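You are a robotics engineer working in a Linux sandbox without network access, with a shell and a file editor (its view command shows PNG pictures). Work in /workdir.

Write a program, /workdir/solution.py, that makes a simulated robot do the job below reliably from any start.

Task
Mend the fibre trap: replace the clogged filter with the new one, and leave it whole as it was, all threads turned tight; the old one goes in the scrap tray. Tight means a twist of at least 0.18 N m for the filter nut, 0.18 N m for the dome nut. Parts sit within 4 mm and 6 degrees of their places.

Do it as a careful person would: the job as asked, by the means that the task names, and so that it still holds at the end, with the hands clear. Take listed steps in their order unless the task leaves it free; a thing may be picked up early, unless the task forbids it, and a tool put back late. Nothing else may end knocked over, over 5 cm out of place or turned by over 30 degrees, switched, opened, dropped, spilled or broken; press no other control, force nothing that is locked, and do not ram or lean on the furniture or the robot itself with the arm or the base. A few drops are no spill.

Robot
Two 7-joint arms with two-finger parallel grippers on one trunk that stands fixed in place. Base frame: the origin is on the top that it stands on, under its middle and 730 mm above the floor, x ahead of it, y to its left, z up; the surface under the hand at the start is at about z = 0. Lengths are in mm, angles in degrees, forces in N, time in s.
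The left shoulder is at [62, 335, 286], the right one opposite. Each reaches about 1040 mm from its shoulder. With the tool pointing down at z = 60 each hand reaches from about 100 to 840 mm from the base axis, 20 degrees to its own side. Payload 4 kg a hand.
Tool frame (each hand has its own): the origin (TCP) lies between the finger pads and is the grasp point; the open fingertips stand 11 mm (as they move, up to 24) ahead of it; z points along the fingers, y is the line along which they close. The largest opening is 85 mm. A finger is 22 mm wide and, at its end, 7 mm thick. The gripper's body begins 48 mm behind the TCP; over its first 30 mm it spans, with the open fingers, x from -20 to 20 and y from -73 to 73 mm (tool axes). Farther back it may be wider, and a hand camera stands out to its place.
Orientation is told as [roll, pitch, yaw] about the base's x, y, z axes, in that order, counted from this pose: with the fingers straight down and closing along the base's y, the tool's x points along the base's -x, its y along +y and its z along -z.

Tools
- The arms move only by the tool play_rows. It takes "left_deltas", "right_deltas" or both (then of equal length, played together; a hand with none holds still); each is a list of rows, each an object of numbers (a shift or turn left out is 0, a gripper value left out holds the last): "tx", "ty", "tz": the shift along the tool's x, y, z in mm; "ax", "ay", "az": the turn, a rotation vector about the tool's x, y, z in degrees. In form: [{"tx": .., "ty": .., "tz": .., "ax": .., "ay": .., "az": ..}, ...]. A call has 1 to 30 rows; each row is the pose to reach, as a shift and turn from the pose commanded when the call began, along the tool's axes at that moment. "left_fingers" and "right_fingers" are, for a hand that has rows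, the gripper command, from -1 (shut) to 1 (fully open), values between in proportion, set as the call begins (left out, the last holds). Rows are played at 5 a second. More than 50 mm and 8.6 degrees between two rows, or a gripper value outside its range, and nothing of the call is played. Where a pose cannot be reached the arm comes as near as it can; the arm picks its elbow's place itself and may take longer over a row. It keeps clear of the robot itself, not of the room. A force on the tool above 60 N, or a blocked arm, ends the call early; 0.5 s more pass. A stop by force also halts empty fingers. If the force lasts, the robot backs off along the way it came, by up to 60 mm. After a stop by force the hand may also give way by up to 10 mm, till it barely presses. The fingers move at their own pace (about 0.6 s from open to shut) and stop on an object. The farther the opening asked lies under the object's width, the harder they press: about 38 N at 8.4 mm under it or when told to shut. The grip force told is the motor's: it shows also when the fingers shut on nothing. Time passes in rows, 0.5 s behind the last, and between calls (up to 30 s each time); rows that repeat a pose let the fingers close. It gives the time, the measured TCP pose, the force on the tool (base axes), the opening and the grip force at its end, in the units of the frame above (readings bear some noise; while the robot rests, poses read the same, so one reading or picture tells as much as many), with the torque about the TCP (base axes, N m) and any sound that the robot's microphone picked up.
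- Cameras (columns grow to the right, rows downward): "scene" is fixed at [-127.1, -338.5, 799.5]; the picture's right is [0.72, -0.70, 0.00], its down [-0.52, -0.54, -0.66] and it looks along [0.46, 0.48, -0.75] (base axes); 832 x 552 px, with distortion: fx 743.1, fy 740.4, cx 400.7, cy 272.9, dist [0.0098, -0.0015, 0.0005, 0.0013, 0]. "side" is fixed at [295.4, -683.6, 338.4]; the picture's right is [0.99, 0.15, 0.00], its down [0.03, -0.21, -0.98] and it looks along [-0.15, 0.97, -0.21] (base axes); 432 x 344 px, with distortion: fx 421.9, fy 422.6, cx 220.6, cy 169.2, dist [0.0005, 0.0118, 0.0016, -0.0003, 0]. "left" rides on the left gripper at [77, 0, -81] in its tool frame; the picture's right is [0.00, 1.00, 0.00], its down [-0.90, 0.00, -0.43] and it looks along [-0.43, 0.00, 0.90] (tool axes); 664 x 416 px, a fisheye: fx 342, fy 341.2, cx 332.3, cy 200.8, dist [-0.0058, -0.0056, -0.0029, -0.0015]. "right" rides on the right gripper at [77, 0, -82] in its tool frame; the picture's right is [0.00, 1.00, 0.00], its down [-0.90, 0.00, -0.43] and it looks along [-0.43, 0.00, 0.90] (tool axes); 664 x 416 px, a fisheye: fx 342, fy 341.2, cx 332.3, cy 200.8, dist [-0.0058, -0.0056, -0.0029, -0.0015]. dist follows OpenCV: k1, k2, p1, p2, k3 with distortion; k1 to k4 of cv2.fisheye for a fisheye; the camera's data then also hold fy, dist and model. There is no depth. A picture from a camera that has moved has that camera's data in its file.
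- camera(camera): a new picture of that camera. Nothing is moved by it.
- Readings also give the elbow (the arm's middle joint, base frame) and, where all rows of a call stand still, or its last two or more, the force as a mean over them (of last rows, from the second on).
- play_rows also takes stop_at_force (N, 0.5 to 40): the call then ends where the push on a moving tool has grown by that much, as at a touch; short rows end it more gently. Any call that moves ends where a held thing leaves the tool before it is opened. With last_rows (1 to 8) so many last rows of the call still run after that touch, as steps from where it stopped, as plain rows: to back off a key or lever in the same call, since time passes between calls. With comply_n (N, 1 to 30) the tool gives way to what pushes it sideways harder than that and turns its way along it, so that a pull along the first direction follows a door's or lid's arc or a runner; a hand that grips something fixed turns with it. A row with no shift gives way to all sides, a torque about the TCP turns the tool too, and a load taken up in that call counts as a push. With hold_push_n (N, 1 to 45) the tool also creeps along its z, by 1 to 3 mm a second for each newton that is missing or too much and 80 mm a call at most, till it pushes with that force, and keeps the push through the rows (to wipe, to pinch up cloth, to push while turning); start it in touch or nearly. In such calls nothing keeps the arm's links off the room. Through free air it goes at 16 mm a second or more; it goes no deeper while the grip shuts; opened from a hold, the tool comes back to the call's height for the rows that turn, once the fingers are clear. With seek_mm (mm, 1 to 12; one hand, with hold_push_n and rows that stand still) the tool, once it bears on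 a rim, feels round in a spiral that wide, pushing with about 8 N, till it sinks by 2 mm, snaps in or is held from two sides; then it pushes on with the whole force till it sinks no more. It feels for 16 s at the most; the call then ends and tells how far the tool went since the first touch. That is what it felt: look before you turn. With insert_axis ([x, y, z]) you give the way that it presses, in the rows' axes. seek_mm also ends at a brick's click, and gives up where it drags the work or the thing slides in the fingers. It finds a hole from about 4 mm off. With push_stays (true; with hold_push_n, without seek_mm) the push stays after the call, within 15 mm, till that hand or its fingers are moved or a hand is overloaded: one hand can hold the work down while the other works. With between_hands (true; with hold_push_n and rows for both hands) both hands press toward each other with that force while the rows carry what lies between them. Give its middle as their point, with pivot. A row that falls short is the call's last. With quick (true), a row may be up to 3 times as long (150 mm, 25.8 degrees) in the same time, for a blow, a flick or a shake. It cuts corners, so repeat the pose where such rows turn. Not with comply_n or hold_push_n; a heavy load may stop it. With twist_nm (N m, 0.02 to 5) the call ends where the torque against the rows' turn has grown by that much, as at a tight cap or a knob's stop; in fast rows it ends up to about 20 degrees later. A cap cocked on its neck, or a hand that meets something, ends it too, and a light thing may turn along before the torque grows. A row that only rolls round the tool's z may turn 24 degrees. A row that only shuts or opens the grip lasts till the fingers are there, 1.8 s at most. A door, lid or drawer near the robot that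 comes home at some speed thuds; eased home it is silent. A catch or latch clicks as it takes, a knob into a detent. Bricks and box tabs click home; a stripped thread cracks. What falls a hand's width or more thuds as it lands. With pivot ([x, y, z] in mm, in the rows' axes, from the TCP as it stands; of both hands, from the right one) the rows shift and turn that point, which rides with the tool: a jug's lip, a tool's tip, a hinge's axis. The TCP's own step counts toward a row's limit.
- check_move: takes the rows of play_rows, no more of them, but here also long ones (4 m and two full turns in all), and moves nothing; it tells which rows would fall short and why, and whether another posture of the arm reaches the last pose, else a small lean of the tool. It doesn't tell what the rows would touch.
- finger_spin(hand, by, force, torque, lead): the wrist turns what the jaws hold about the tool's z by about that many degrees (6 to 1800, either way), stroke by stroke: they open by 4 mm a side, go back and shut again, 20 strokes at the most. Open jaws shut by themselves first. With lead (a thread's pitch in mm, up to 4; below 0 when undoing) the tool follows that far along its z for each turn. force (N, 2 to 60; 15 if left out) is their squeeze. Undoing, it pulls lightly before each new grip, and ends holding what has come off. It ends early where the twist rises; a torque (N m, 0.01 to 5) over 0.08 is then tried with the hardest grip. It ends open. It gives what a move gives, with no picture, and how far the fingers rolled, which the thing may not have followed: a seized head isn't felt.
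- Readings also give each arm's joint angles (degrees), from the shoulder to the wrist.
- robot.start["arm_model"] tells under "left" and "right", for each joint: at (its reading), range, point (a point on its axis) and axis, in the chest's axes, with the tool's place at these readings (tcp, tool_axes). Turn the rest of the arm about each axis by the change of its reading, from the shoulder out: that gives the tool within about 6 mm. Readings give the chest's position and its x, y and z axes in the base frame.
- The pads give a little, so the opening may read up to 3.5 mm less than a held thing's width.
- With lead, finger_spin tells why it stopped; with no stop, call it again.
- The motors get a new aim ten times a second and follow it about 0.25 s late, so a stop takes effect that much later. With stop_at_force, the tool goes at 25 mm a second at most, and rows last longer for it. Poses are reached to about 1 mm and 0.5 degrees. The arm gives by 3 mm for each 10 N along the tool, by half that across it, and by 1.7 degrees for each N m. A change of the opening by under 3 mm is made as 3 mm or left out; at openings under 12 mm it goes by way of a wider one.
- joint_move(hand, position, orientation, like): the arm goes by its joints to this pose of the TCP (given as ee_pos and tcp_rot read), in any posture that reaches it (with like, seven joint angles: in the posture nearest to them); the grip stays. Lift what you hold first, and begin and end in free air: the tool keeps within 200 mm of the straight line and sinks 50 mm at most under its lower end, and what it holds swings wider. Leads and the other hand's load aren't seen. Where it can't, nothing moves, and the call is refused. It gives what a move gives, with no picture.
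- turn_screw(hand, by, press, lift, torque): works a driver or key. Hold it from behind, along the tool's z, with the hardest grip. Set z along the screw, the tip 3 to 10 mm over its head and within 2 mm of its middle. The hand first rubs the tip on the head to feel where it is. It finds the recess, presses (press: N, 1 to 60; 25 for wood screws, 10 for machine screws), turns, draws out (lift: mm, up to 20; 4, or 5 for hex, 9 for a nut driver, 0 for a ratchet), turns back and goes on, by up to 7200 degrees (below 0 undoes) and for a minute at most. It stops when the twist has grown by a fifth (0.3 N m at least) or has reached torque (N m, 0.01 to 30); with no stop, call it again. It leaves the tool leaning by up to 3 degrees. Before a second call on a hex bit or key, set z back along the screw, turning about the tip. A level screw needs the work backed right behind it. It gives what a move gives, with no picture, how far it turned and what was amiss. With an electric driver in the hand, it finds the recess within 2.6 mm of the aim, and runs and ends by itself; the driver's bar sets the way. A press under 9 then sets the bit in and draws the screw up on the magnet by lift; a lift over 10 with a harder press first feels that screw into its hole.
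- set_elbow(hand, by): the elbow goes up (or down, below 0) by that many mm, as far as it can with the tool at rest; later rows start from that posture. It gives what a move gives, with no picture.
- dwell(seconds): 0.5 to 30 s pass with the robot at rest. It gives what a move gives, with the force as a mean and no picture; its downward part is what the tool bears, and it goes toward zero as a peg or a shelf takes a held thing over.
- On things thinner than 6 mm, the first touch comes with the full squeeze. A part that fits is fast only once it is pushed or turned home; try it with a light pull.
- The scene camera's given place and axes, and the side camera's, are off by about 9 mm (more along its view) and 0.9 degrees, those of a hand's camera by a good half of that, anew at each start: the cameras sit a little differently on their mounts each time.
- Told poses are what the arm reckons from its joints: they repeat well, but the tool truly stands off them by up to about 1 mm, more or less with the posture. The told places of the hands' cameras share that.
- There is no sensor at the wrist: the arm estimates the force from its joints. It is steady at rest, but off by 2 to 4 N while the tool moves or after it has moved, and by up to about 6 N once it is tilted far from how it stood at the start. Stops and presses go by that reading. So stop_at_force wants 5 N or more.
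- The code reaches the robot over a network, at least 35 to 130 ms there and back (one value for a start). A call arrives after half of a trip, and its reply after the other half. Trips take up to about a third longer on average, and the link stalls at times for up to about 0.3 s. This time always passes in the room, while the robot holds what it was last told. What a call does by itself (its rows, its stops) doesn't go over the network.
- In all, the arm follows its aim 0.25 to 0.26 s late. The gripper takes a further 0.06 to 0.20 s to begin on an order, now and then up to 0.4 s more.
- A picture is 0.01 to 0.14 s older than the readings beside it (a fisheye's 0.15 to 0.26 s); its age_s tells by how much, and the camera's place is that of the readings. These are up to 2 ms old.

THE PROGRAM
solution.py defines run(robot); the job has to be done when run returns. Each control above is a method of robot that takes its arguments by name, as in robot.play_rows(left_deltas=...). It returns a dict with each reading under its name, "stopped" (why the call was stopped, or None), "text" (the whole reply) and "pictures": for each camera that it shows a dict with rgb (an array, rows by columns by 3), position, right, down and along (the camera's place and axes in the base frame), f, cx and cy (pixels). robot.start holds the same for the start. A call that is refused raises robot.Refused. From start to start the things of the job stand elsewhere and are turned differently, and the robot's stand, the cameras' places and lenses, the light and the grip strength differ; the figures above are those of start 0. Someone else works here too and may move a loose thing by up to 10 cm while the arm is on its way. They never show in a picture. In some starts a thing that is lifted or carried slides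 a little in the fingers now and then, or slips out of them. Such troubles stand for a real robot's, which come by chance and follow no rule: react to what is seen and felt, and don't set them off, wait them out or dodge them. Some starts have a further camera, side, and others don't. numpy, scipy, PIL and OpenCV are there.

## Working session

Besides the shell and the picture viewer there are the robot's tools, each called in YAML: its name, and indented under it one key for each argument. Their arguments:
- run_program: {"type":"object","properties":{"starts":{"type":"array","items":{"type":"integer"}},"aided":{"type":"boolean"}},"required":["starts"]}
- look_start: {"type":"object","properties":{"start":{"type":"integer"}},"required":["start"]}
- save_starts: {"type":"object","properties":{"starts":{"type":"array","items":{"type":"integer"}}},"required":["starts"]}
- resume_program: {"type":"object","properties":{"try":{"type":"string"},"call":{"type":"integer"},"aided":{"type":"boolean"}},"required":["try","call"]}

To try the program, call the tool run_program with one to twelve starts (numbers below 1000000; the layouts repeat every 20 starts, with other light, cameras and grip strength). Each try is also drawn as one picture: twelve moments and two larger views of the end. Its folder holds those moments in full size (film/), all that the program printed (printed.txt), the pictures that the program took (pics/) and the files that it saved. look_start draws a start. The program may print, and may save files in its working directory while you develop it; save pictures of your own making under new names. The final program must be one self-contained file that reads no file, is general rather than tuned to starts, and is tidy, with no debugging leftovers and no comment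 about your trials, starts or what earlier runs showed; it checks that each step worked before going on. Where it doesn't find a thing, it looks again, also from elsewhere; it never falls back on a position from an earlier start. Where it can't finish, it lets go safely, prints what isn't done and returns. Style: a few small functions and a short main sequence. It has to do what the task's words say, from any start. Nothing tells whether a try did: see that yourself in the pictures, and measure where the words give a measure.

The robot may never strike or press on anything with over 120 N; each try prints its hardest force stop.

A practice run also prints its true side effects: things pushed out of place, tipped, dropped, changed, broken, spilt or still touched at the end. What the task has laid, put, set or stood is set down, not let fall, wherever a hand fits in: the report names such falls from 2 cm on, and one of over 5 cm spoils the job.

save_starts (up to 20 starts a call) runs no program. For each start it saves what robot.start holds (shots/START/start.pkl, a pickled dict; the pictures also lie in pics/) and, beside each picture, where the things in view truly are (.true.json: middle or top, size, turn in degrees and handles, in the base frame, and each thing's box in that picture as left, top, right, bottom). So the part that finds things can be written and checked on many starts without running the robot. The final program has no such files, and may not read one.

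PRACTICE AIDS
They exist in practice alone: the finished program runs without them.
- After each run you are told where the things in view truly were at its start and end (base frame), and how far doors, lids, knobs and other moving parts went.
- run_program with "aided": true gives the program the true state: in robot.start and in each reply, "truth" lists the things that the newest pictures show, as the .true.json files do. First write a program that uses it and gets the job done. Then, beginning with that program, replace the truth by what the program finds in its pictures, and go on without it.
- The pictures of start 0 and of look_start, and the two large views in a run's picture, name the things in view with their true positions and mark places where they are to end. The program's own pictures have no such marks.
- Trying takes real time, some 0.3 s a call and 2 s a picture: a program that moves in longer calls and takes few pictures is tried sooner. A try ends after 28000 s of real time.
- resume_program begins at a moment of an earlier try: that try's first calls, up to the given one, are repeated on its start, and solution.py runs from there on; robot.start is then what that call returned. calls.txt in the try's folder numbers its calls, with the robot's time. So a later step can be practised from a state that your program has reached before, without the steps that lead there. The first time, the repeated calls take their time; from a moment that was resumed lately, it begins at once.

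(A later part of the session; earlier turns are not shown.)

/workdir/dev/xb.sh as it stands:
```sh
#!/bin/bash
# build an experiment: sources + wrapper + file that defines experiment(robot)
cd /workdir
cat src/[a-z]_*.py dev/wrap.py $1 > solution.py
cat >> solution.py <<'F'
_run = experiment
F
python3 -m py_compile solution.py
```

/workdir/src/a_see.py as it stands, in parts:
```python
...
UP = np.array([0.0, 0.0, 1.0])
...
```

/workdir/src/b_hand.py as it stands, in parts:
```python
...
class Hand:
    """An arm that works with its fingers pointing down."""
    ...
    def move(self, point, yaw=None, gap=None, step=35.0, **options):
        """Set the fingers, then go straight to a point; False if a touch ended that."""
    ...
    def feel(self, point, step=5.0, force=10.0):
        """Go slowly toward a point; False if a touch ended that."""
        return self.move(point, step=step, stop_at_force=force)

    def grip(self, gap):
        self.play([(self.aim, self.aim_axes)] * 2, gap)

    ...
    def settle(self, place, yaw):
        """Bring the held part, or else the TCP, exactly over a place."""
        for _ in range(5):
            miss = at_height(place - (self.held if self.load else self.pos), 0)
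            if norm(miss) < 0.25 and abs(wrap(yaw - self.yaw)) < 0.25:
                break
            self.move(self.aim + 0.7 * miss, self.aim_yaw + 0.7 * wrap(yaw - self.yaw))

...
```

```bash
cd /workdir; cat > dev/y2.py <<'E'
def sl(robot, tag):
    robot.camera(camera='right')
    T = {t['name']: t for t in robot.truth}
    print(tag, *[(n[:8], T[n]['centre'][:2], T[n]['foot_top_z'][0], T[n]['yaw'], T[n]['tilt']) for n in ('filter lid', 'foam sleeve') if n in T])
def experiment(robot):
    robot.start = robot.dwell(seconds=0.5)
    h = Hand(robot, 'right'); p = h.pos.copy()
    h.grip(74); h.move(p - 14*UP, step=5); h.grip(50); sl(robot, 'grip %s' % h.gap)
    h.move(p + 110*UP, step=10); sl(robot, 'up')
    h.move(np.array([200., 230, 225]), -135); sl(robot, 'far %s' % h.gap)
    h.feel(np.array([200., 230, 90])); h.feel(np.array([200., 230, 83]), 1.5, 7); sl(robot, 'down %s' % h.pos)
    h.grip(74); h.move(h.aim + 35*UP); sl(robot, 'free')
    h.move(h.aim - 34*UP, step=5); h.grip(0); sl(robot, 'grip %s' % h.gap)
    h.move(np.array([200., 230, 225])); h.move(p + 110*UP, -90); sl(robot, 'back')
    h.feel(p + 18*UP); h.settle(p, -90); h.feel(p - 17*UP, 1.5, 7); sl(robot, 'in %s' % (h.pos - p))
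    h.grip(74); h.move(p, step=5); sl(robot, 'free')
    h.grip(0); h.move(p + 10*UP, step=3); sl(robot, 'boss up'); h.move(p, step=3)
    for f in (10, 20):
        h.move(h.aim, -50, hold_push_n=f); sl(robot, 'twist %d' % f); h.move(p, -90)
        h.move(p + 10*UP, step=3); sl(robot, 'boss up'); h.move(p, step=3)
E
dev/xb.sh dev/y2.py
```

```text
(no output)
```

resume_program:
  try: "018_start26"
  call: 502
  aided: true

```text
start 26: the program ran to its end; ended at 1159 s after 47 calls; force stops 0; side effects: none; picture: runs/020_start26/film.png
truly, at the start (base frame, mm): new filter middle [62.0, -156.0, 34.0], turned -102.0 degrees; foam sleeve middle [237.0, -70.0, 51.0], turned -90.0 degrees; filter lid middle [237.0, -70.0, 92.0], turned -90.0 degrees; trap dome middle [237.0, -70.0, 106.0], turned -90.0 degrees; filter nut middle [237.0, -70.0, 105.0], turned -90.0 degrees; dome nut middle [237.0, 18.0, 63.0], turned -90.0 degrees; dome nut middle [237.0, -158.0, 63.0], turned -90.0 degrees; scrap tray top [322.0, 246.0, 4.0], turned -67.0 degrees; fibre trap leaflet middle [510.0, -71.0, 133.0], turned -89.0 degrees; scrap tray middle [322.0, 246.0, 15.0], turned -67.0 degrees; clamp bar middle [247.0, -427.0, 21.0], turned 0.0 degrees; clamp bar middle [247.0, -475.0, 21.0], turned 0.0 degrees; heating strip middle [247.0, -520.0, 19.0], turned 0.0 degrees; strip holder middle [247.0, -493.0, 9.0], turned -90.0 degrees; insulating bar middle [247.0, -562.0, 25.0], turned 0.0 degrees
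truly, at the end (base frame, mm): new filter middle [62.0, -156.0, 34.0], turned -102.0 degrees; foam sleeve middle [237.0, -70.0, 51.0], turned -90.0 degrees; filter lid middle [207.0, 230.0, 7.0], turned -127.0 degrees; trap dome middle [148.0, 141.0, 56.0], turned -15.0 degrees; filter nut middle [220.0, -269.0, 7.0], turned 84.0 degrees; dome nut middle [310.0, 100.0, 7.0], turned -7.0 degrees; dome nut middle [290.0, -250.0, 7.0], turned 25.0 degrees; clogged filter middle [237.0, -70.0, 48.0], turned -90.0 degrees; scrap tray top [322.0, 246.0, 4.0], turned -67.0 degrees; fibre trap leaflet middle [510.0, -71.0, 133.0], turned -89.0 degrees; scrap tray middle [322.0, 246.0, 15.0], turned -67.0 degrees; clamp bar middle [247.0, -427.0, 21.0], turned 0.0 degrees; clamp bar middle [247.0, -475.0, 21.0], turned 0.0 degrees; strip holder middle [247.0, -493.0, 9.0], turned -90.0 degrees
grip 58.0 ('filter l', [238.0, -70.0], 85.0, -90.0, 0) ('foam sle', [238.0, -70.0], 16.0, -90.0, 0)
up ('filter l', [238.0, -70.0], 210.0, -85.0, 0) ('foam sle', [237.0, -70.0], 16.0, -90.0, 0)
far 57.6 ('filter l', [201.0, 230.0], 211.0, -130.0, 0) ('foam sle', [237.0, -70.0], 16.0, -90.0, 0)
down [200.1 230.6  83.8] ('filter l', [201.0, 231.0], 70.0, -130.0, 0) ('foam sle', [237.0, -70.0], 16.0, -90.0, 0)
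free ('filter l', [207.0, 230.0], 0.0, -127.0, 0) ('foam sle', [237.0, -70.0], 16.0, -90.0, 0)
grip 0.0 ('filter l', [207.0, 230.0], 0.0, -127.0, 0) ('foam sle', [237.0, -70.0], 16.0, -90.0, 0)
back ('filter l', [207.0, 230.0], 0.0, -127.0, 0) ('foam sle', [237.0, -70.0], 16.0, -90.0, 0)
in [-0.1  0.  20.7] ('filter l', [207.0, 230.0], 0.0, -127.0, 0) ('foam sle', [237.0, -70.0], 16.0, -90.0, 0)
free ('filter l', [207.0, 230.0], 0.0, -127.0, 0) ('foam sle', [237.0, -70.0], 16.0, -90.0, 0)
boss up ('filter l', [207.0, 230.0], 0.0, -127.0, 0) ('foam sle', [237.0, -70.0], 16.0, -90.0, 0)
twist 10 ('filter l', [207.0, 230.0], 0.0, -127.0, 0) ('foam sle', [237.0, -70.0], 16.0, -90.0, 0)
boss up ('filter l', [207.0, 230.0], 0.0, -127.0, 0) ('foam sle', [237.0, -70.0], 16.0, -90.0, 0)
twist 20 ('filter l', [207.0, 230.0], 0.0, -127.0, 0) ('foam sle', [237.0, -70.0], 16.0, -90.0, 0)
boss up ('filter l', [207.0, 230.0], 0.0, -127.0, 0) ('foam sle', [237.0, -70.0], 16.0, -90.0, 0)
calls 47 t 1158.8 cpu 1
```

```bash
cd /workdir; ls; ls dev src runs; wc -l src/*.py; cat src/a_see.py
```

```text
__pycache__
dev
pics
runs
shots
solution.py
src
start0
dev:
arm0.py
build.sh
cam.py
lib.py
m1.png
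m2.png
mont.py
scenes0.png
scenes12.png
scenes18.png
scenes6.png
see0.py
spy.py
summ.py
t1.py
t2.py
t3.py
t4.py
wrap.py
x0.py
x1.py
x2.py
x3.py
x4.py
x5.py
x6.py
x7.py
x8.py
x9.py
xb.sh
y1.py
y2.py
zoom.py

runs:
002_start0
003_start0
004_start0
005_start0
006_start0
007_start0
008_start0
009_start0
010_start0
011_start0
012_start0
013_start0
014_start0
015_start0
016_start12
016_start19
016_start3
016_start7
017_start20
017_start21
017_start22
017_start23
018_start24
018_start25
018_start26
019_start26
020_start26

src:
a_see.py
b_hand.py
c_job.py
  296 src/a_see.py
  126 src/b_hand.py
  463 src/c_job.py
  885 total
"""Replace the filter of the fibre trap. Lengths are in mm, angles in degrees, in the base frame."""
import math
from dataclasses import dataclass
from itertools import combinations, product

import cv2
import numpy as np
from numpy.linalg import norm
from scipy.optimize import least_squares
from scipy.spatial.transform import Rotation

UP = np.array([0.0, 0.0, 1.0])


class Trouble(Exception):
    """A step has not worked."""


def require(condition, complaint):
    if not condition:
        raise Trouble(complaint)


def along(angle):
    return np.array([math.cos(math.radians(angle)), math.sin(math.radians(angle)), 0.0])


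def bearing(vector):
    return np.degrees(np.arctan2(vector[..., 1], vector[..., 0]))


def apart(a, b):
    return norm((a - b)[..., :2], axis=-1)


def wrap(angle, period=360):
    return (angle + period / 2) % period - period / 2


def spin(angle):
    return Rotation.from_euler("z", angle, degrees=True).as_matrix()


def at_height(point, z):
    return np.array([point[0], point[1], z], float)


# ------------------------------------------------------------------ the parts

def circle(radius, z, x=0.0, foot=False):
    """Edge points as rows of x, y, z, normal and a flag for edges seen only from their own side."""
    normals = [along(a) for a in np.linspace(0, 360, int(24 + 3 * radius), endpoint=False)]
    return np.array([[*(radius * n + [x, 0, z]), *n, foot] for n in normals])


def both_ends(edges):
    return np.vstack([edges, np.multiply(edges, [-1, -1, 1, -1, -1, 1, 1])])


def dome_outline():
    ear = [[x, 12 * s, z, 0, s, 0, z == 0] for x in range(60, 100, 2) for s in (-1, 1) for z in (0, 6)]
    ear += [[101, y, 6, 1, 0, 0, False] for y in range(-10, 11, 2)]
    return np.vstack([both_ends([*ear, *circle(3.9, 6, STUD)]), circle(17, 111), circle(56, 0, foot=True)])


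def tray_outline():
    return both_ends([[x, 55, 30, 0, 1, 0, False] for x in range(-50, 51, 2)]
                     + [[65, y, 30, 1, 0, 0, False] for y in range(-40, 41, 2)])


PAINTS = {
    "black": lambda r, g, b: (g < 0.55) & (r < 1.3 * g + 0.03) & (b < 1.5 * g + 0.03),
    "yellow": lambda r, g, b: (b < 0.55 * g) & (r < 1.6 * g),
    "blue": lambda r, g, b: b > 1.7 * r,
    "red": lambda r, g, b: (r > 2 * g) & (r > 2 * b) & (r > 0.2),
    "pale": lambda r, g, b: (g > 0.3) & (abs(r - g) < 0.15 * g) & (abs(b - g) < 0.2 * g),
    "dull": lambda r, g, b: (g < 0.8) & (r < 1.5 * g) & (b < 1.3 * g),
}


@dataclass(frozen=True, eq=False)
class Kind:
    """What a part is like. A part's place is the middle of its underside."""
    outline: np.ndarray     # its edges
    paint: tuple            # colour of the top face, and the two radii between which it shows
    radius: float
    height: float
    seat: float = 0.0       # height of its place in the whole trap
    entry: float = 0.0      # height of its place where it meets what guides it there
    hold: float = 0.0       # height of the grasp point over its place
    width: float = 0.0      # between the pads
    squeeze: float = 0.0    # opening asked to hold it
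    thread: float = 0.0     # length of thread that a nut runs down


STUD = 88.0                 # from the rod to each stud
PITCH = 1.0
FILTER_OUTLINE = np.vstack([circle(22, 68), circle(12, 68)])
DOME_NUT = Kind(np.vstack([circle(12.1, 14), circle(3.35, 14), circle(12.6, 0, foot=True)]), ("black", 5, 10),
                radius=13, height=14, seat=56, entry=70, hold=28, width=25, thread=6)
FILTER_NUT = Kind(np.vstack([circle(13.1, 14), circle(3.35, 14), circle(13.6, 0, foot=True)]), ("yellow", 5, 11),
                  radius=14, height=14, seat=98, entry=112, hold=28, width=27, thread=6)
LID = Kind(np.vstack([circle(29, 3), circle(12, 13), circle(3.5, 13)]), ("dull", 5, 10),
           radius=29, height=13, seat=85, entry=112, hold=29.5, width=24)
SLEEVE = Kind(np.vstack([circle(28.5, 69), circle(7.5, 69)]), ("blue", 10, 25),
              radius=28.5, height=69, seat=16, entry=82, hold=68, width=57, squeeze=54)
OLD_FILTER = Kind(FILTER_OUTLINE, ("dull", 14, 20), radius=22, height=68, seat=14, entry=30, hold=66, width=44)
NEW_FILTER = Kind(FILTER_OUTLINE, ("pale", 14, 20), radius=22, height=68, seat=14, entry=30, hold=66, width=44)
DOME = Kind(dome_outline(), (), radius=56, height=111, seat=50, entry=70, hold=108, width=34)
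NECK = Kind(circle(17, 111), (), radius=17, height=111, seat=50)
TRAY = Kind(tray_outline(), ("red", 25, 45), radius=80, height=30)
MARKS = (DOME_NUT, DOME_NUT, NECK)      # what shows where the trap's two studs and its rod stand


# ------------------------------------------------------------------ seeing

class View:
    """A hand camera's picture, in colours relative to the table's, and where it was taken."""

    def __init__(self, picture, mount):
        self.lens = picture
        u, _, vt = np.linalg.svd(np.array([picture[k] for k in ("right", "down", "along")], float))
        self.told_eye, self.told_axes = np.array(picture["position"], float), u @ vt
        self.correct(mount)
        rgb = cv2.GaussianBlur(picture["rgb"].astype(np.float32), (0, 0), 0.7)
        colours = rgb[::4, ::4].reshape(-1, 3)
        light = colours.sum(1)
        self.image = rgb / np.median(colours[light >= np.percentile(light, 60)], axis=0)

    def correct(self, mount):
        """Allow for the camera's shift and turn on its mount."""
        self.eye = self.told_eye + mount[:3] @ self.told_axes
        self.axes = Rotation.from_rotvec(mount[3:], degrees=True).as_matrix() @ self.told_axes

    def ray(self, point):
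        return self.axes @ (point - self.eye)

    def sample(self, points):
        """The colours seen at a grid of points; black outside the picture."""
        x, y, z = np.moveaxis((points - self.eye) @ self.axes.T, -1, 0)
        off = np.hypot(x, y) + 1e-9
        angle = np.arctan2(off, z)
        scale = angle * np.polyval([*self.lens["dist"][3::-1], 1], np.minimum(angle, 1.3) ** 2) / off
        u = self.lens["f"] * x * scale + self.lens["cx"]
        v = self.lens["fy"] * y * scale + self.lens["cy"]
        return cv2.remap(self.image, u.astype(np.float32), v.astype(np.float32), cv2.INTER_CUBIC).clip(0)

    def plan(self, centre, half):
        """The level plane round a point as seen from straight above, at a pixel to the mm."""
        return self.sample(centre + grid(half))


@dataclass
class Sighting:
    place: np.ndarray
    yaw: float
    quality: float          # share of the outline that lies on edges, times the share of right colour


def grid(half):
    x, y = np.meshgrid(*2 * [np.arange(-half, half + 1.0)])
    return np.dstack([x, y, 0 * x])


def slopes(plan):
    light = np.log(plan + 0.15)
    return [cv2.Sobel(light, cv2.CV_32F, *order, scale=1 / 8) for order in ((1, 0), (0, 1))]


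def painted(plan, paint):
    return PAINTS[paint](*np.moveaxis(plan, -1, 0))


def turned(outline, yaw):
    return outline[:, :3] @ spin(yaw).T, outline[:, 3:6] @ spin(yaw).T


def match(view, kind, place, reach, yaws=(0.0,)):
    """For each yaw, a map round a place of how well the edges and the colour there agree with such a part."""
    size = int(apart(kind.outline[:, :3], UP).max() + 2)
    half = reach + size
    score = np.zeros((len(yaws), 2 * half + 1, 2 * half + 1), np.float32)
    for z in np.unique(kind.outline[:, 2]):
        gx, gy = slopes(view.plan(place + z * UP, half))
        energy = (gx * gx + gy * gy).sum(2) + 0.03 ** 2
        edges = (gx * gx - gy * gy).sum(2) / energy, (2 * gx * gy).sum(2) / energy
        for layer, yaw in zip(score, yaws):
            points, normals = turned(kind.outline[kind.outline[:, 2] == z], yaw)
            (x, y, _), (nx, ny, _) = (points + size).round().astype(int).T, normals.T
            for seen, wanted in zip(edges, (nx * nx - ny * ny, 2 * nx * ny)):
                kernel = np.zeros((2 * size + 1, 2 * size + 1))
                np.add.at(kernel, (y, x), wanted / len(kind.outline))
                layer += cv2.filter2D(seen, -1, kernel)
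    if kind.paint:
        paint, inner, outer = kind.paint
        ring = abs(norm(grid(outer), axis=2) - (inner + outer) / 2) <= (outer - inner) / 2
        face = painted(view.plan(place + kind.height * UP, half), paint)
        score *= cv2.filter2D(face.astype(np.float32), -1, ring / ring.sum())
    return score[:, size:-size, size:-size]


def fit(view, kind, place, yaw=0.0, z_slack=0.01):
    """Lay the part's outline on the edges near it: its place, its yaw and the share of edges met."""
    place, z = np.array(place, float), place[2]
    steps = np.arange(-16, 17) / 4
    for span in (2.5, 2.0, 1.5, 1.2, 1.2):
        points, normals = turned(kind.outline, yaw)
        sight = place + points - view.eye
        outward = (normals * sight).sum(1)
        seen = (kind.outline[:, 6] == 0) | (outward < 0)
        pixel = norm(sight, axis=1, keepdims=True) / view.lens["f"]
        profile = view.sample((place + points)[:, None] + (pixel * steps)[..., None] * normals[:, None])
        edge = 4 * norm(np.gradient(profile, axis=1), axis=2)
        crest = (edge[:, 1:-1] >= edge[:, :-2]) & (edge[:, 1:-1] > edge[:, 2:])
        k = 1 + (crest * edge[:, 1:-1] * np.exp(-0.5 * (steps[1:-1] / span) ** 2)).argmax(1)
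        a, b, c = (edge[np.arange(len(k)), k + d] for d in (-1, 0, 1))
        found = steps[k] + np.clip((a - c) / np.minimum(a - 2 * b + c, -1e-9), -1, 1) / 8
        trust = seen * b ** 2 / (b ** 2 + (0.08 * (profile.mean((1, 2)) + 0.15)) ** 2)
        effect = np.c_[normals[:, :2], -outward / sight[:, 2],
                       np.radians(np.cross(points, normals)[:, 2])] / pixel
        prior, shift = np.array([1e-3, 1e-3, z_slack ** -2, 1e-3]), np.zeros(4)
        for _ in range(6):
            miss = found - effect @ shift
            weighted = effect.T * trust / (1 + (miss / (0.4 * span)) ** 2) ** 2
            shift = np.linalg.solve(weighted @ effect + np.diag(prior),
                                    weighted @ found + prior * [0, 0, z - place[2], 0])
        place, yaw = place + shift[:3], yaw + shift[3]
    return place, yaw, float((trust * (abs(miss) < 1)).sum() / seen.sum())


def sightings(view, kind, place, reach, yaws=(0.0,), count=1):
    """The likeliest such parts within reach of a place and at its height."""
    maps, places = match(view, kind, place, reach, yaws), place + grid(reach)
    score = np.where(apart(places, place) <= reach, maps.max(0), -1)
    for _ in range(count):
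        k = np.unravel_index(score.argmax(), score.shape)
        spot, yaw, share = fit(view, kind, places[k], yaws[maps[:, k[0], k[1]].argmax()])
        yield Sighting(spot, yaw, math.sqrt(share * max(score[k], 0)))
        score[apart(places, places[k]) < 20] = -1


def sight(view, kind, place, reach, yaws=(0.0,)):
    return next(sightings(view, kind, place, reach, yaws))


def find_marks(view, near):
    """Two black nuts at the studs' distance with the dome's neck between them, the left one first."""
    best, marks = 0.3, None
    for a, b in combinations(sightings(view, DOME_NUT, at_height(near, DOME_NUT.seat), 300, count=8), 2):
        if abs(apart(a.place, b.place) - 2 * STUD) < 10:
            neck = sight(view, NECK, at_height((a.place + b.place) / 2, NECK.seat), 10)
            quality = min(a.quality, b.quality, neck.quality)
            if quality > best:
                best, marks = quality, np.array([*sorted((a.place, b.place), key=lambda p: -p[1]), neck.place])
    return marks


def calibrate(views, marks):
    """The camera's error on its mount and the marks' places, from pictures of them taken all round."""
    tops = np.outer([kind.height for kind in MARKS], UP)

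    def misfit(guess):
        spots = np.c_[guess[6:].reshape(-1, 2), marks[:, 2]] + tops
        for view in views:
            view.correct(guess[:6])
        return np.concatenate([guess[:3] * 0.06, guess[3:6] * 0.5, [apart(*spots[:2]) - 2 * STUD]]
                              + [view.ray(spots[k]) - ray * norm(spots[k] - view.eye) for view, k, ray in rays])

    guess = np.r_[np.zeros(6), marks[:, :2].ravel()]
    for reach in (18, 6, 3):
        rays = []
        for view, k in product(views, range(3)):
            seen = sight(view, MARKS[k], marks[k], reach)
            if seen.quality > 0.4:
                ray = view.ray(seen.place + tops[k])
                rays.append((view, k, ray / norm(ray)))
        guess = least_squares(misfit, guess, loss="cauchy", f_scale=0.5).x
        misses = norm(misfit(guess)[7:].reshape(-1, 3), axis=1)
        marks = np.c_[guess[6:].reshape(-1, 2), marks[:, 2]]
    require((misses < 1).sum() >= 1.5 * len(views), "the pictures of the trap do not agree")
    return guess[:6], marks


def bare_table(view, centre, half):
    """A mask round a point on the table of the wide areas that are seen to be bare."""
    plan = view.plan(centre, half)
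    gx, gy = slopes(cv2.GaussianBlur(plan, (0, 0), 1.0))
    room = distances((np.hypot(gx, gy).mean(2) < 0.025) & painted(plan, "pale"))
    areas = cv2.connectedComponents((room > 12).astype(np.uint8))[1]
    return distances(~np.isin(areas, areas[room > 55]), edge=True) <= 12


def distances(mask, edge=False):
    """How far each point of a mask lies inside it."""
    padded = np.pad(mask, 1, constant_values=edge).astype(np.uint8)
    return cv2.distanceTransform(padded, cv2.DIST_L2, 5)[1:-1, 1:-1]
```

```bash
cd /workdir; cat src/b_hand.py; cat dev/wrap.py; cat dev/build.sh dev/xb.sh; cat dev/y2.py
```

```text
# ------------------------------------------------------------------ one arm

FINGERS = 24.0              # from the TCP to the fingertips
NEAREST, STRETCH = 266.0, 715.0     # from the shoulder: to the TCP in plan, and to the wrist
WRIST = 310.0               # from the wrist to the TCP


def tool_axes(roll, pitch, yaw):
    return Rotation.from_euler("xyz", [roll, pitch, yaw], degrees=True).as_matrix() @ np.diag([-1.0, 1.0, -1.0])


class Hand:
    """An arm that works with its fingers pointing down."""

    def __init__(self, robot, side):
        self.robot, self.side = robot, side
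        self.shoulder = np.array([62.0, 335.0 if side == "left" else -335.0, 286.0])
        self.mount = np.zeros(6)    # its camera's error
        self.marks = None           # where it sees the studs and the rod
        self.load = None            # the part in its fingers
        self.hang, self.skew = np.zeros(3), 0.0     # that part's place and yaw, from the tool's
        self.read(robot.start)
        self.aim, self.aim_axes = self.pos, self.axes

    def read(self, reply):
        self.pos = np.array(reply[self.side + "_ee_pos"], float)
        self.axes = tool_axes(*reply[self.side + "_tcp_rot"])
        self.yaw = reply[self.side + "_tcp_rot"][2]
        self.gap = reply[self.side + "_finger_gap"]
        self.twist = reply[self.side + "_ft_torque"][2]
        self.swivel = reply[self.side + "_joint angles"][2]

    @property
    def aim_yaw(self):
        return float(bearing(-self.aim_axes[:, 0]))

    @property
    def held(self):
        """The place of the part in its fingers."""
        return self.pos + self.axes @ self.hang

    def middle(self, point):
        """The yaw at which the wrist is in the middle of its range."""
        return bearing(point - self.shoulder) + 180

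    def wound(self, point, yaw):
        return self.middle(point) + wrap(yaw - self.middle(point))

    def farthest(self, z):
        return math.sqrt(STRETCH ** 2 - (z + WRIST - self.shoulder[2]) ** 2)

    def within_reach(self, point):
        out = apart(point, self.shoulder)
        return point + (np.clip(out, NEAREST, self.farthest(point[2])) - out) * along(bearing(point - self.shoulder))

    def play(self, poses, gap, **options):
        """Pass through poses; False if a touch ended that."""
        rows = []
        for point, axes in poses:
            turn = Rotation.from_matrix(self.aim_axes.T @ axes).as_rotvec(degrees=True)
            rows.append(dict(zip(("tx", "ty", "tz", "ax", "ay", "az"),
                                 map(float, [*(point - self.aim) @ self.aim_axes, *turn]))))
        if gap is not None:
            options[self.side + "_fingers"] = gap / 42.5 - 1
        reply = self.robot.play_rows(**{self.side + "_deltas": rows}, **options)
        self.read(reply)
        stopped, short = reply["stopped"] or "", "out of reach" in reply["text"]
        far = norm(poses[-1][0] - self.aim) > 25
        self.aim, self.aim_axes = (self.pos, self.axes) if stopped or short else poses[-1]
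        if far or "hold_push_n" in options:
            self.aim = self.pos
        require("left the tool" not in stopped, "it slipped out of the fingers")
        require(not short, "the arm does not reach")
        require(not stopped or "stop_at_force" in options or "hold_push_n" in options, stopped)
        return not stopped

    def move(self, point, yaw=None, gap=None, step=35.0, **options):
        """Set the fingers, then go straight to a point; False if a touch ended that."""
        start = self.wound(self.aim, self.aim_yaw)
        turn = 0.0 if yaw is None else self.wound(point, yaw) - start
        count = math.ceil(max(norm(point - self.aim) / step, abs(turn) / 8, 1))
        shares = [0] * (0 if gap is None else 3) + [(k + 1) / count for k in range(count)]
        poses = [(self.within_reach(self.aim + s * (point - self.aim)), tool_axes(0, 0, start + s * turn))
                 for s in shares]
        return all(self.play(poses[k:k + 20], gap, **options) for k in range(0, len(poses), 20))

    def feel(self, point, step=5.0, force=10.0):
        """Go slowly toward a point; False if a touch ended that."""
        return self.move(point, step=step, stop_at_force=force)

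    def grip(self, gap):
        self.play([(self.aim, self.aim_axes)] * 2, gap)

    def seek(self):
        """Feel round for the hole under the held part, and push it in."""
        self.play([(self.aim, self.aim_axes)] * 2, None, hold_push_n=8, seek_mm=5)

    def settle(self, place, yaw):
        """Bring the held part, or else the TCP, exactly over a place."""
        for _ in range(5):
            miss = at_height(place - (self.held if self.load else self.pos), 0)
            if norm(miss) < 0.25 and abs(wrap(yaw - self.yaw)) < 0.25:
                break
            self.move(self.aim + 0.7 * miss, self.aim_yaw + 0.7 * wrap(yaw - self.yaw))

    def jump(self, point, orientation, like):
        reply = self.robot.joint_move(hand=self.side, position=[float(v) for v in point],
                                      orientation=[float(v) for v in orientation], like=[float(v) for v in like])
        self.read(reply)
        self.aim, self.aim_axes = (self.pos, self.axes) if reply["stopped"] else (point, tool_axes(*orientation))
        require(not reply["stopped"], reply["stopped"])

    def swing(self, point, yaw):
        """Go by the joints to a point in free air, with the elbow up."""
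        sign, middle = np.sign(self.shoulder[1]), self.middle(point)
        self.jump(point, [0, 0, wrap(yaw)], [sign * (180 - middle), 15, 0, 105, 0, 60, sign * wrap(middle - yaw)])

    def rest(self):
        """Raise the arm out of the other one's way."""
        self.jump(self.shoulder + [420, 0, 514], [0, 65, 180], [0, -5, 0, 50, 0, 70, 0])

    def look(self):
        self.read(self.robot.dwell(seconds=0.5))
        return View(self.robot.camera(camera=self.side)["pictures"][self.side], self.mount)


# ================================================================== development wrapper
import sys, time, pickle, traceback
LOG = open('log.txt', 'w', buffering=1)
np.set_printoptions(precision=2, suppress=True, linewidth=200)
def log(*a): print(*a, file=LOG)
NAMES = {id(v): k for k, v in list(globals().items()) if isinstance(v, Kind)}
TRUE = dict(DOME_NUT='dome nut', FILTER_NUT='filter nut', LID='filter lid', SLEEVE='foam sleeve', OLD_FILTER='clogged filter', NEW_FILTER='new filter', DOME='trap dome', NECK='trap dome', TRAY='scrap tray')
class Spy:
    def __init__(self, robot):
        self.r = robot; self.start = robot.start; self.Refused = robot.Refused; self.n = 0; self.seen = {}; self.truth = []; self.t = 0
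        self.things(robot.start)
    def things(self, rep):
        if rep.get('truth') is None: return
        self.truth = [t for t in rep['truth'] if 'centre' in t]
        for t in self.truth:
            key = (t['name'], tuple(t['centre']), t['yaw'] if 'nut' not in t['name'] else 0, t['tilt'])
            if key not in self.seen:
                self.seen[key] = 1
                log('      truth', t['name'], t['centre'], 'yaw', t['yaw'], 'tilt', t['tilt'], t['foot_top_z'])
    def __getattr__(self, name):
        f = getattr(self.r, name)
        def call(**kw):
            self.n += 1
            try: rep = f(**kw)
            except self.r.Refused as e:
                log('#%d %s REFUSED %s' % (self.n, name, e)); raise
            self.t = rep.get('t', self.t)
            h = kw.get('hand') or ('left' if 'left_deltas' in kw else 'right')
            if name == 'dwell': pass
            elif name == 'camera': log('#%d camera %s' % (self.n, kw['camera']))
            else:
                rows = kw.get(h+'_deltas')
                o = {k: (round(v, 2) if isinstance(v, float) else v) for k, v in kw.items() if not k.endswith('_deltas') and k not in ('hand', 'like', 'position', 'orientation')}
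                if h+'_fingers' in o: o['gap'] = round((kw[h+'_fingers']+1)*42.5, 1); del o[h+'_fingers']
                d = '' if not rows else '%dx' % len(rows) + str([round(rows[-1].get(k, 0), 1) for k in ('tx', 'ty', 'tz', 'az')])
                log('#%d t%s %s %s%s %s -> %s %s F%s Tz %s gap %s/%s j%s' % (self.n, rep.get('t'), h[0].upper(), '' if rows else name, d, o or '', rep.get(h+'_ee_pos'), rep.get(h+'_tcp_rot'), rep.get(h+'_force'), (rep.get(h+'_ft_torque') or [0]*3)[2], rep.get(h+'_finger_gap'), rep.get(h+'_grasp_force'), [int(rep[h+'_joint angles'][k]) for k in (2, 3, 6)] if h+'_joint angles' in rep else ''))
            if name != 'camera':
                for l in rep['text'].split('\n'):
                    if l.strip() and not (l.startswith(('left_', 'right_', 'chest', 't:')) or 'joints allow' in l): log('      |', l)
            self.things(rep)
            return rep
        return call
SPY = None
def brief(x):
    if isinstance(x, Part): return x.name
    if isinstance(x, Hand): return x.side
    if isinstance(x, (list, tuple)): return '[' + ' '.join(brief(v) for v in x[:4]) + ']'
    if isinstance(x, (float, np.floating)): return '%.2f' % x
    if isinstance(x, (np.ndarray, int, bool, str, np.bool_)): return str(x).replace('\n', '')
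    return '.'
def traced(name, before=True):
    f = globals()[name]
    def g(*a, **k):
        if before: log('>>', name, *[brief(x) for x in a], '@%d' % SPY.n)
        t = time.process_time()
        try: r = f(*a, **k)
        except Trouble as e:
            log('!!', name, e, '@%d' % SPY.n); raise
        if r is not None or not before: log('<<', name, *([] if before else [brief(x) for x in a]), '=', brief(r), 'cpu %.1f' % (time.process_time()-t))
        return r
    g.__name__ = name
    globals()[name] = g
for n in ('survey', 'remove', 'scrap', 'refit', 'recover', 'approach', 'search', 'straddle', 'lift', 'set_down', 'insert', 'unscrew', 'tighten'):
    if n in globals(): traced(n)
for n in ('choose', 'calibrate', 'find_marks', 'watch', 'locate', 'turn_nut'):
    if n in globals(): traced(n, False)
def nearest_truth(kind, place):
    T = [t for t in SPY.truth if t['name'] == TRUE.get(NAMES.get(id(kind)))]
    if not T: return ''
    t = min(T, key=lambda t: apart(np.array(t['centre']), place))
    return 'err %s tyaw %s tilt %s' % (place - [*t['centre'][:2], t['foot_top_z'][0]], t['yaw'], t['tilt'])
_sightings = sightings
def sightings(view, kind, place, reach, yaws=(0.0,), count=1):
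    for s in _sightings(view, kind, place, reach, yaws, count):
        who = sys._getframe(1).f_code.co_name
        if who == 'sight': who = sys._getframe(2).f_code.co_name
        if who not in ('calibrate', 'find_marks') and (reach < 400 or s.quality > 0.55):
            log('   see', NAMES.get(id(kind)), who, 'r', reach, s.place, 'yaw %.1f q %.2f' % (s.yaw, s.quality), 'd', s.place - place, nearest_truth(kind, s.place))
        yield s
_check_load = check_load
def check_load(hand):
    look = hand.look; keep = []
    hand.look = lambda: keep.append(look()) or keep[0]
    try: _check_load(hand)
    finally: del hand.look
    p, y, q = fit(keep[0], hand.load.kind, hand.held, hand.yaw + hand.skew, 3.0)
    log('   load', hand.load.name, 'hang', hand.hang, 'skew %.2f' % wrap(hand.skew), 'free', (p - hand.pos) @ hand.axes, 'share %.2f' % q, 'gap', hand.gap)
_survey = survey
def survey(bench):
    _survey(bench)
    pickle.dump(dict(centre=bench.centre, ears=bench.ears, open=bench.open_table.clip(0, 255).astype(np.uint8), tray=(bench.tray.place, bench.tray.yaw), new=bench.new_filter.place,
                     mounts=[h.mount for h in bench.hands], marks=[h.marks for h in bench.hands]), open('survey.pkl', 'wb'))
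    if STOP_AFTER_SURVEY: raise SystemError
survey.__name__ = 'survey'
STOP_AFTER_SURVEY = False
_run = run
def run(robot):
    global SPY
    SPY = Spy(robot)
    try: _run(SPY)
    except SystemError: pass
    except Exception:
        log(traceback.format_exc()); print(traceback.format_exc()[-500:])
    print('calls', SPY.n, 't', SPY.t, 'cpu %.0f' % time.process_time())
#!/bin/bash
cd /workdir
cat src/[a-z]_*.py > solution.py
if [ "$1" = dev ]; then cat dev/wrap.py >> solution.py; fi
if [ "$1" = survey ]; then sed 's/^STOP_AFTER_SURVEY = False/STOP_AFTER_SURVEY = True/' dev/wrap.py >> solution.py; fi
python3 -m py_compile solution.py && wc -l solution.py
#!/bin/bash
# build an experiment: sources + wrapper + file that defines experiment(robot)
cd /workdir
cat src/[a-z]_*.py dev/wrap.py $1 > solution.py
cat >> solution.py <<'F'
_run = experiment
F
python3 -m py_compile solution.py
def sl(robot, tag):
    robot.camera(camera='right')
    T = {t['name']: t for t in robot.truth}
    print(tag, *[(n[:8], T[n]['centre'][:2], T[n]['foot_top_z'][0], T[n]['yaw'], T[n]['tilt']) for n in ('filter lid', 'foam sleeve') if n in T])
def experiment(robot):
    robot.start = robot.dwell(seconds=0.5)
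    h = Hand(robot, 'right'); p = h.pos.copy()
    h.grip(74); h.move(p - 14*UP, step=5); h.grip(50); sl(robot, 'grip %s' % h.gap)
    h.move(p + 110*UP, step=10); sl(robot, 'up')
    h.move(np.array([200., 230, 225]), -135); sl(robot, 'far %s' % h.gap)
    h.feel(np.array([200., 230, 90])); h.feel(np.array([200., 230, 83]), 1.5, 7); sl(robot, 'down %s' % h.pos)
    h.grip(74); h.move(h.aim + 35*UP); sl(robot, 'free')
    h.move(h.aim - 34*UP, step=5); h.grip(0); sl(robot, 'grip %s' % h.gap)
    h.move(np.array([200., 230, 225])); h.move(p + 110*UP, -90); sl(robot, 'back')
    h.feel(p + 18*UP); h.settle(p, -90); h.feel(p - 17*UP, 1.5, 7); sl(robot, 'in %s' % (h.pos - p))
    h.grip(74); h.move(p, step=5); sl(robot, 'free')
    h.grip(0); h.move(p + 10*UP, step=3); sl(robot, 'boss up'); h.move(p, step=3)
    for f in (10, 20):
        h.move(h.aim, -50, hold_push_n=f); sl(robot, 'twist %d' % f); h.move(p, -90)
        h.move(p + 10*UP, step=3); sl(robot, 'boss up'); h.move(p, step=3)
```

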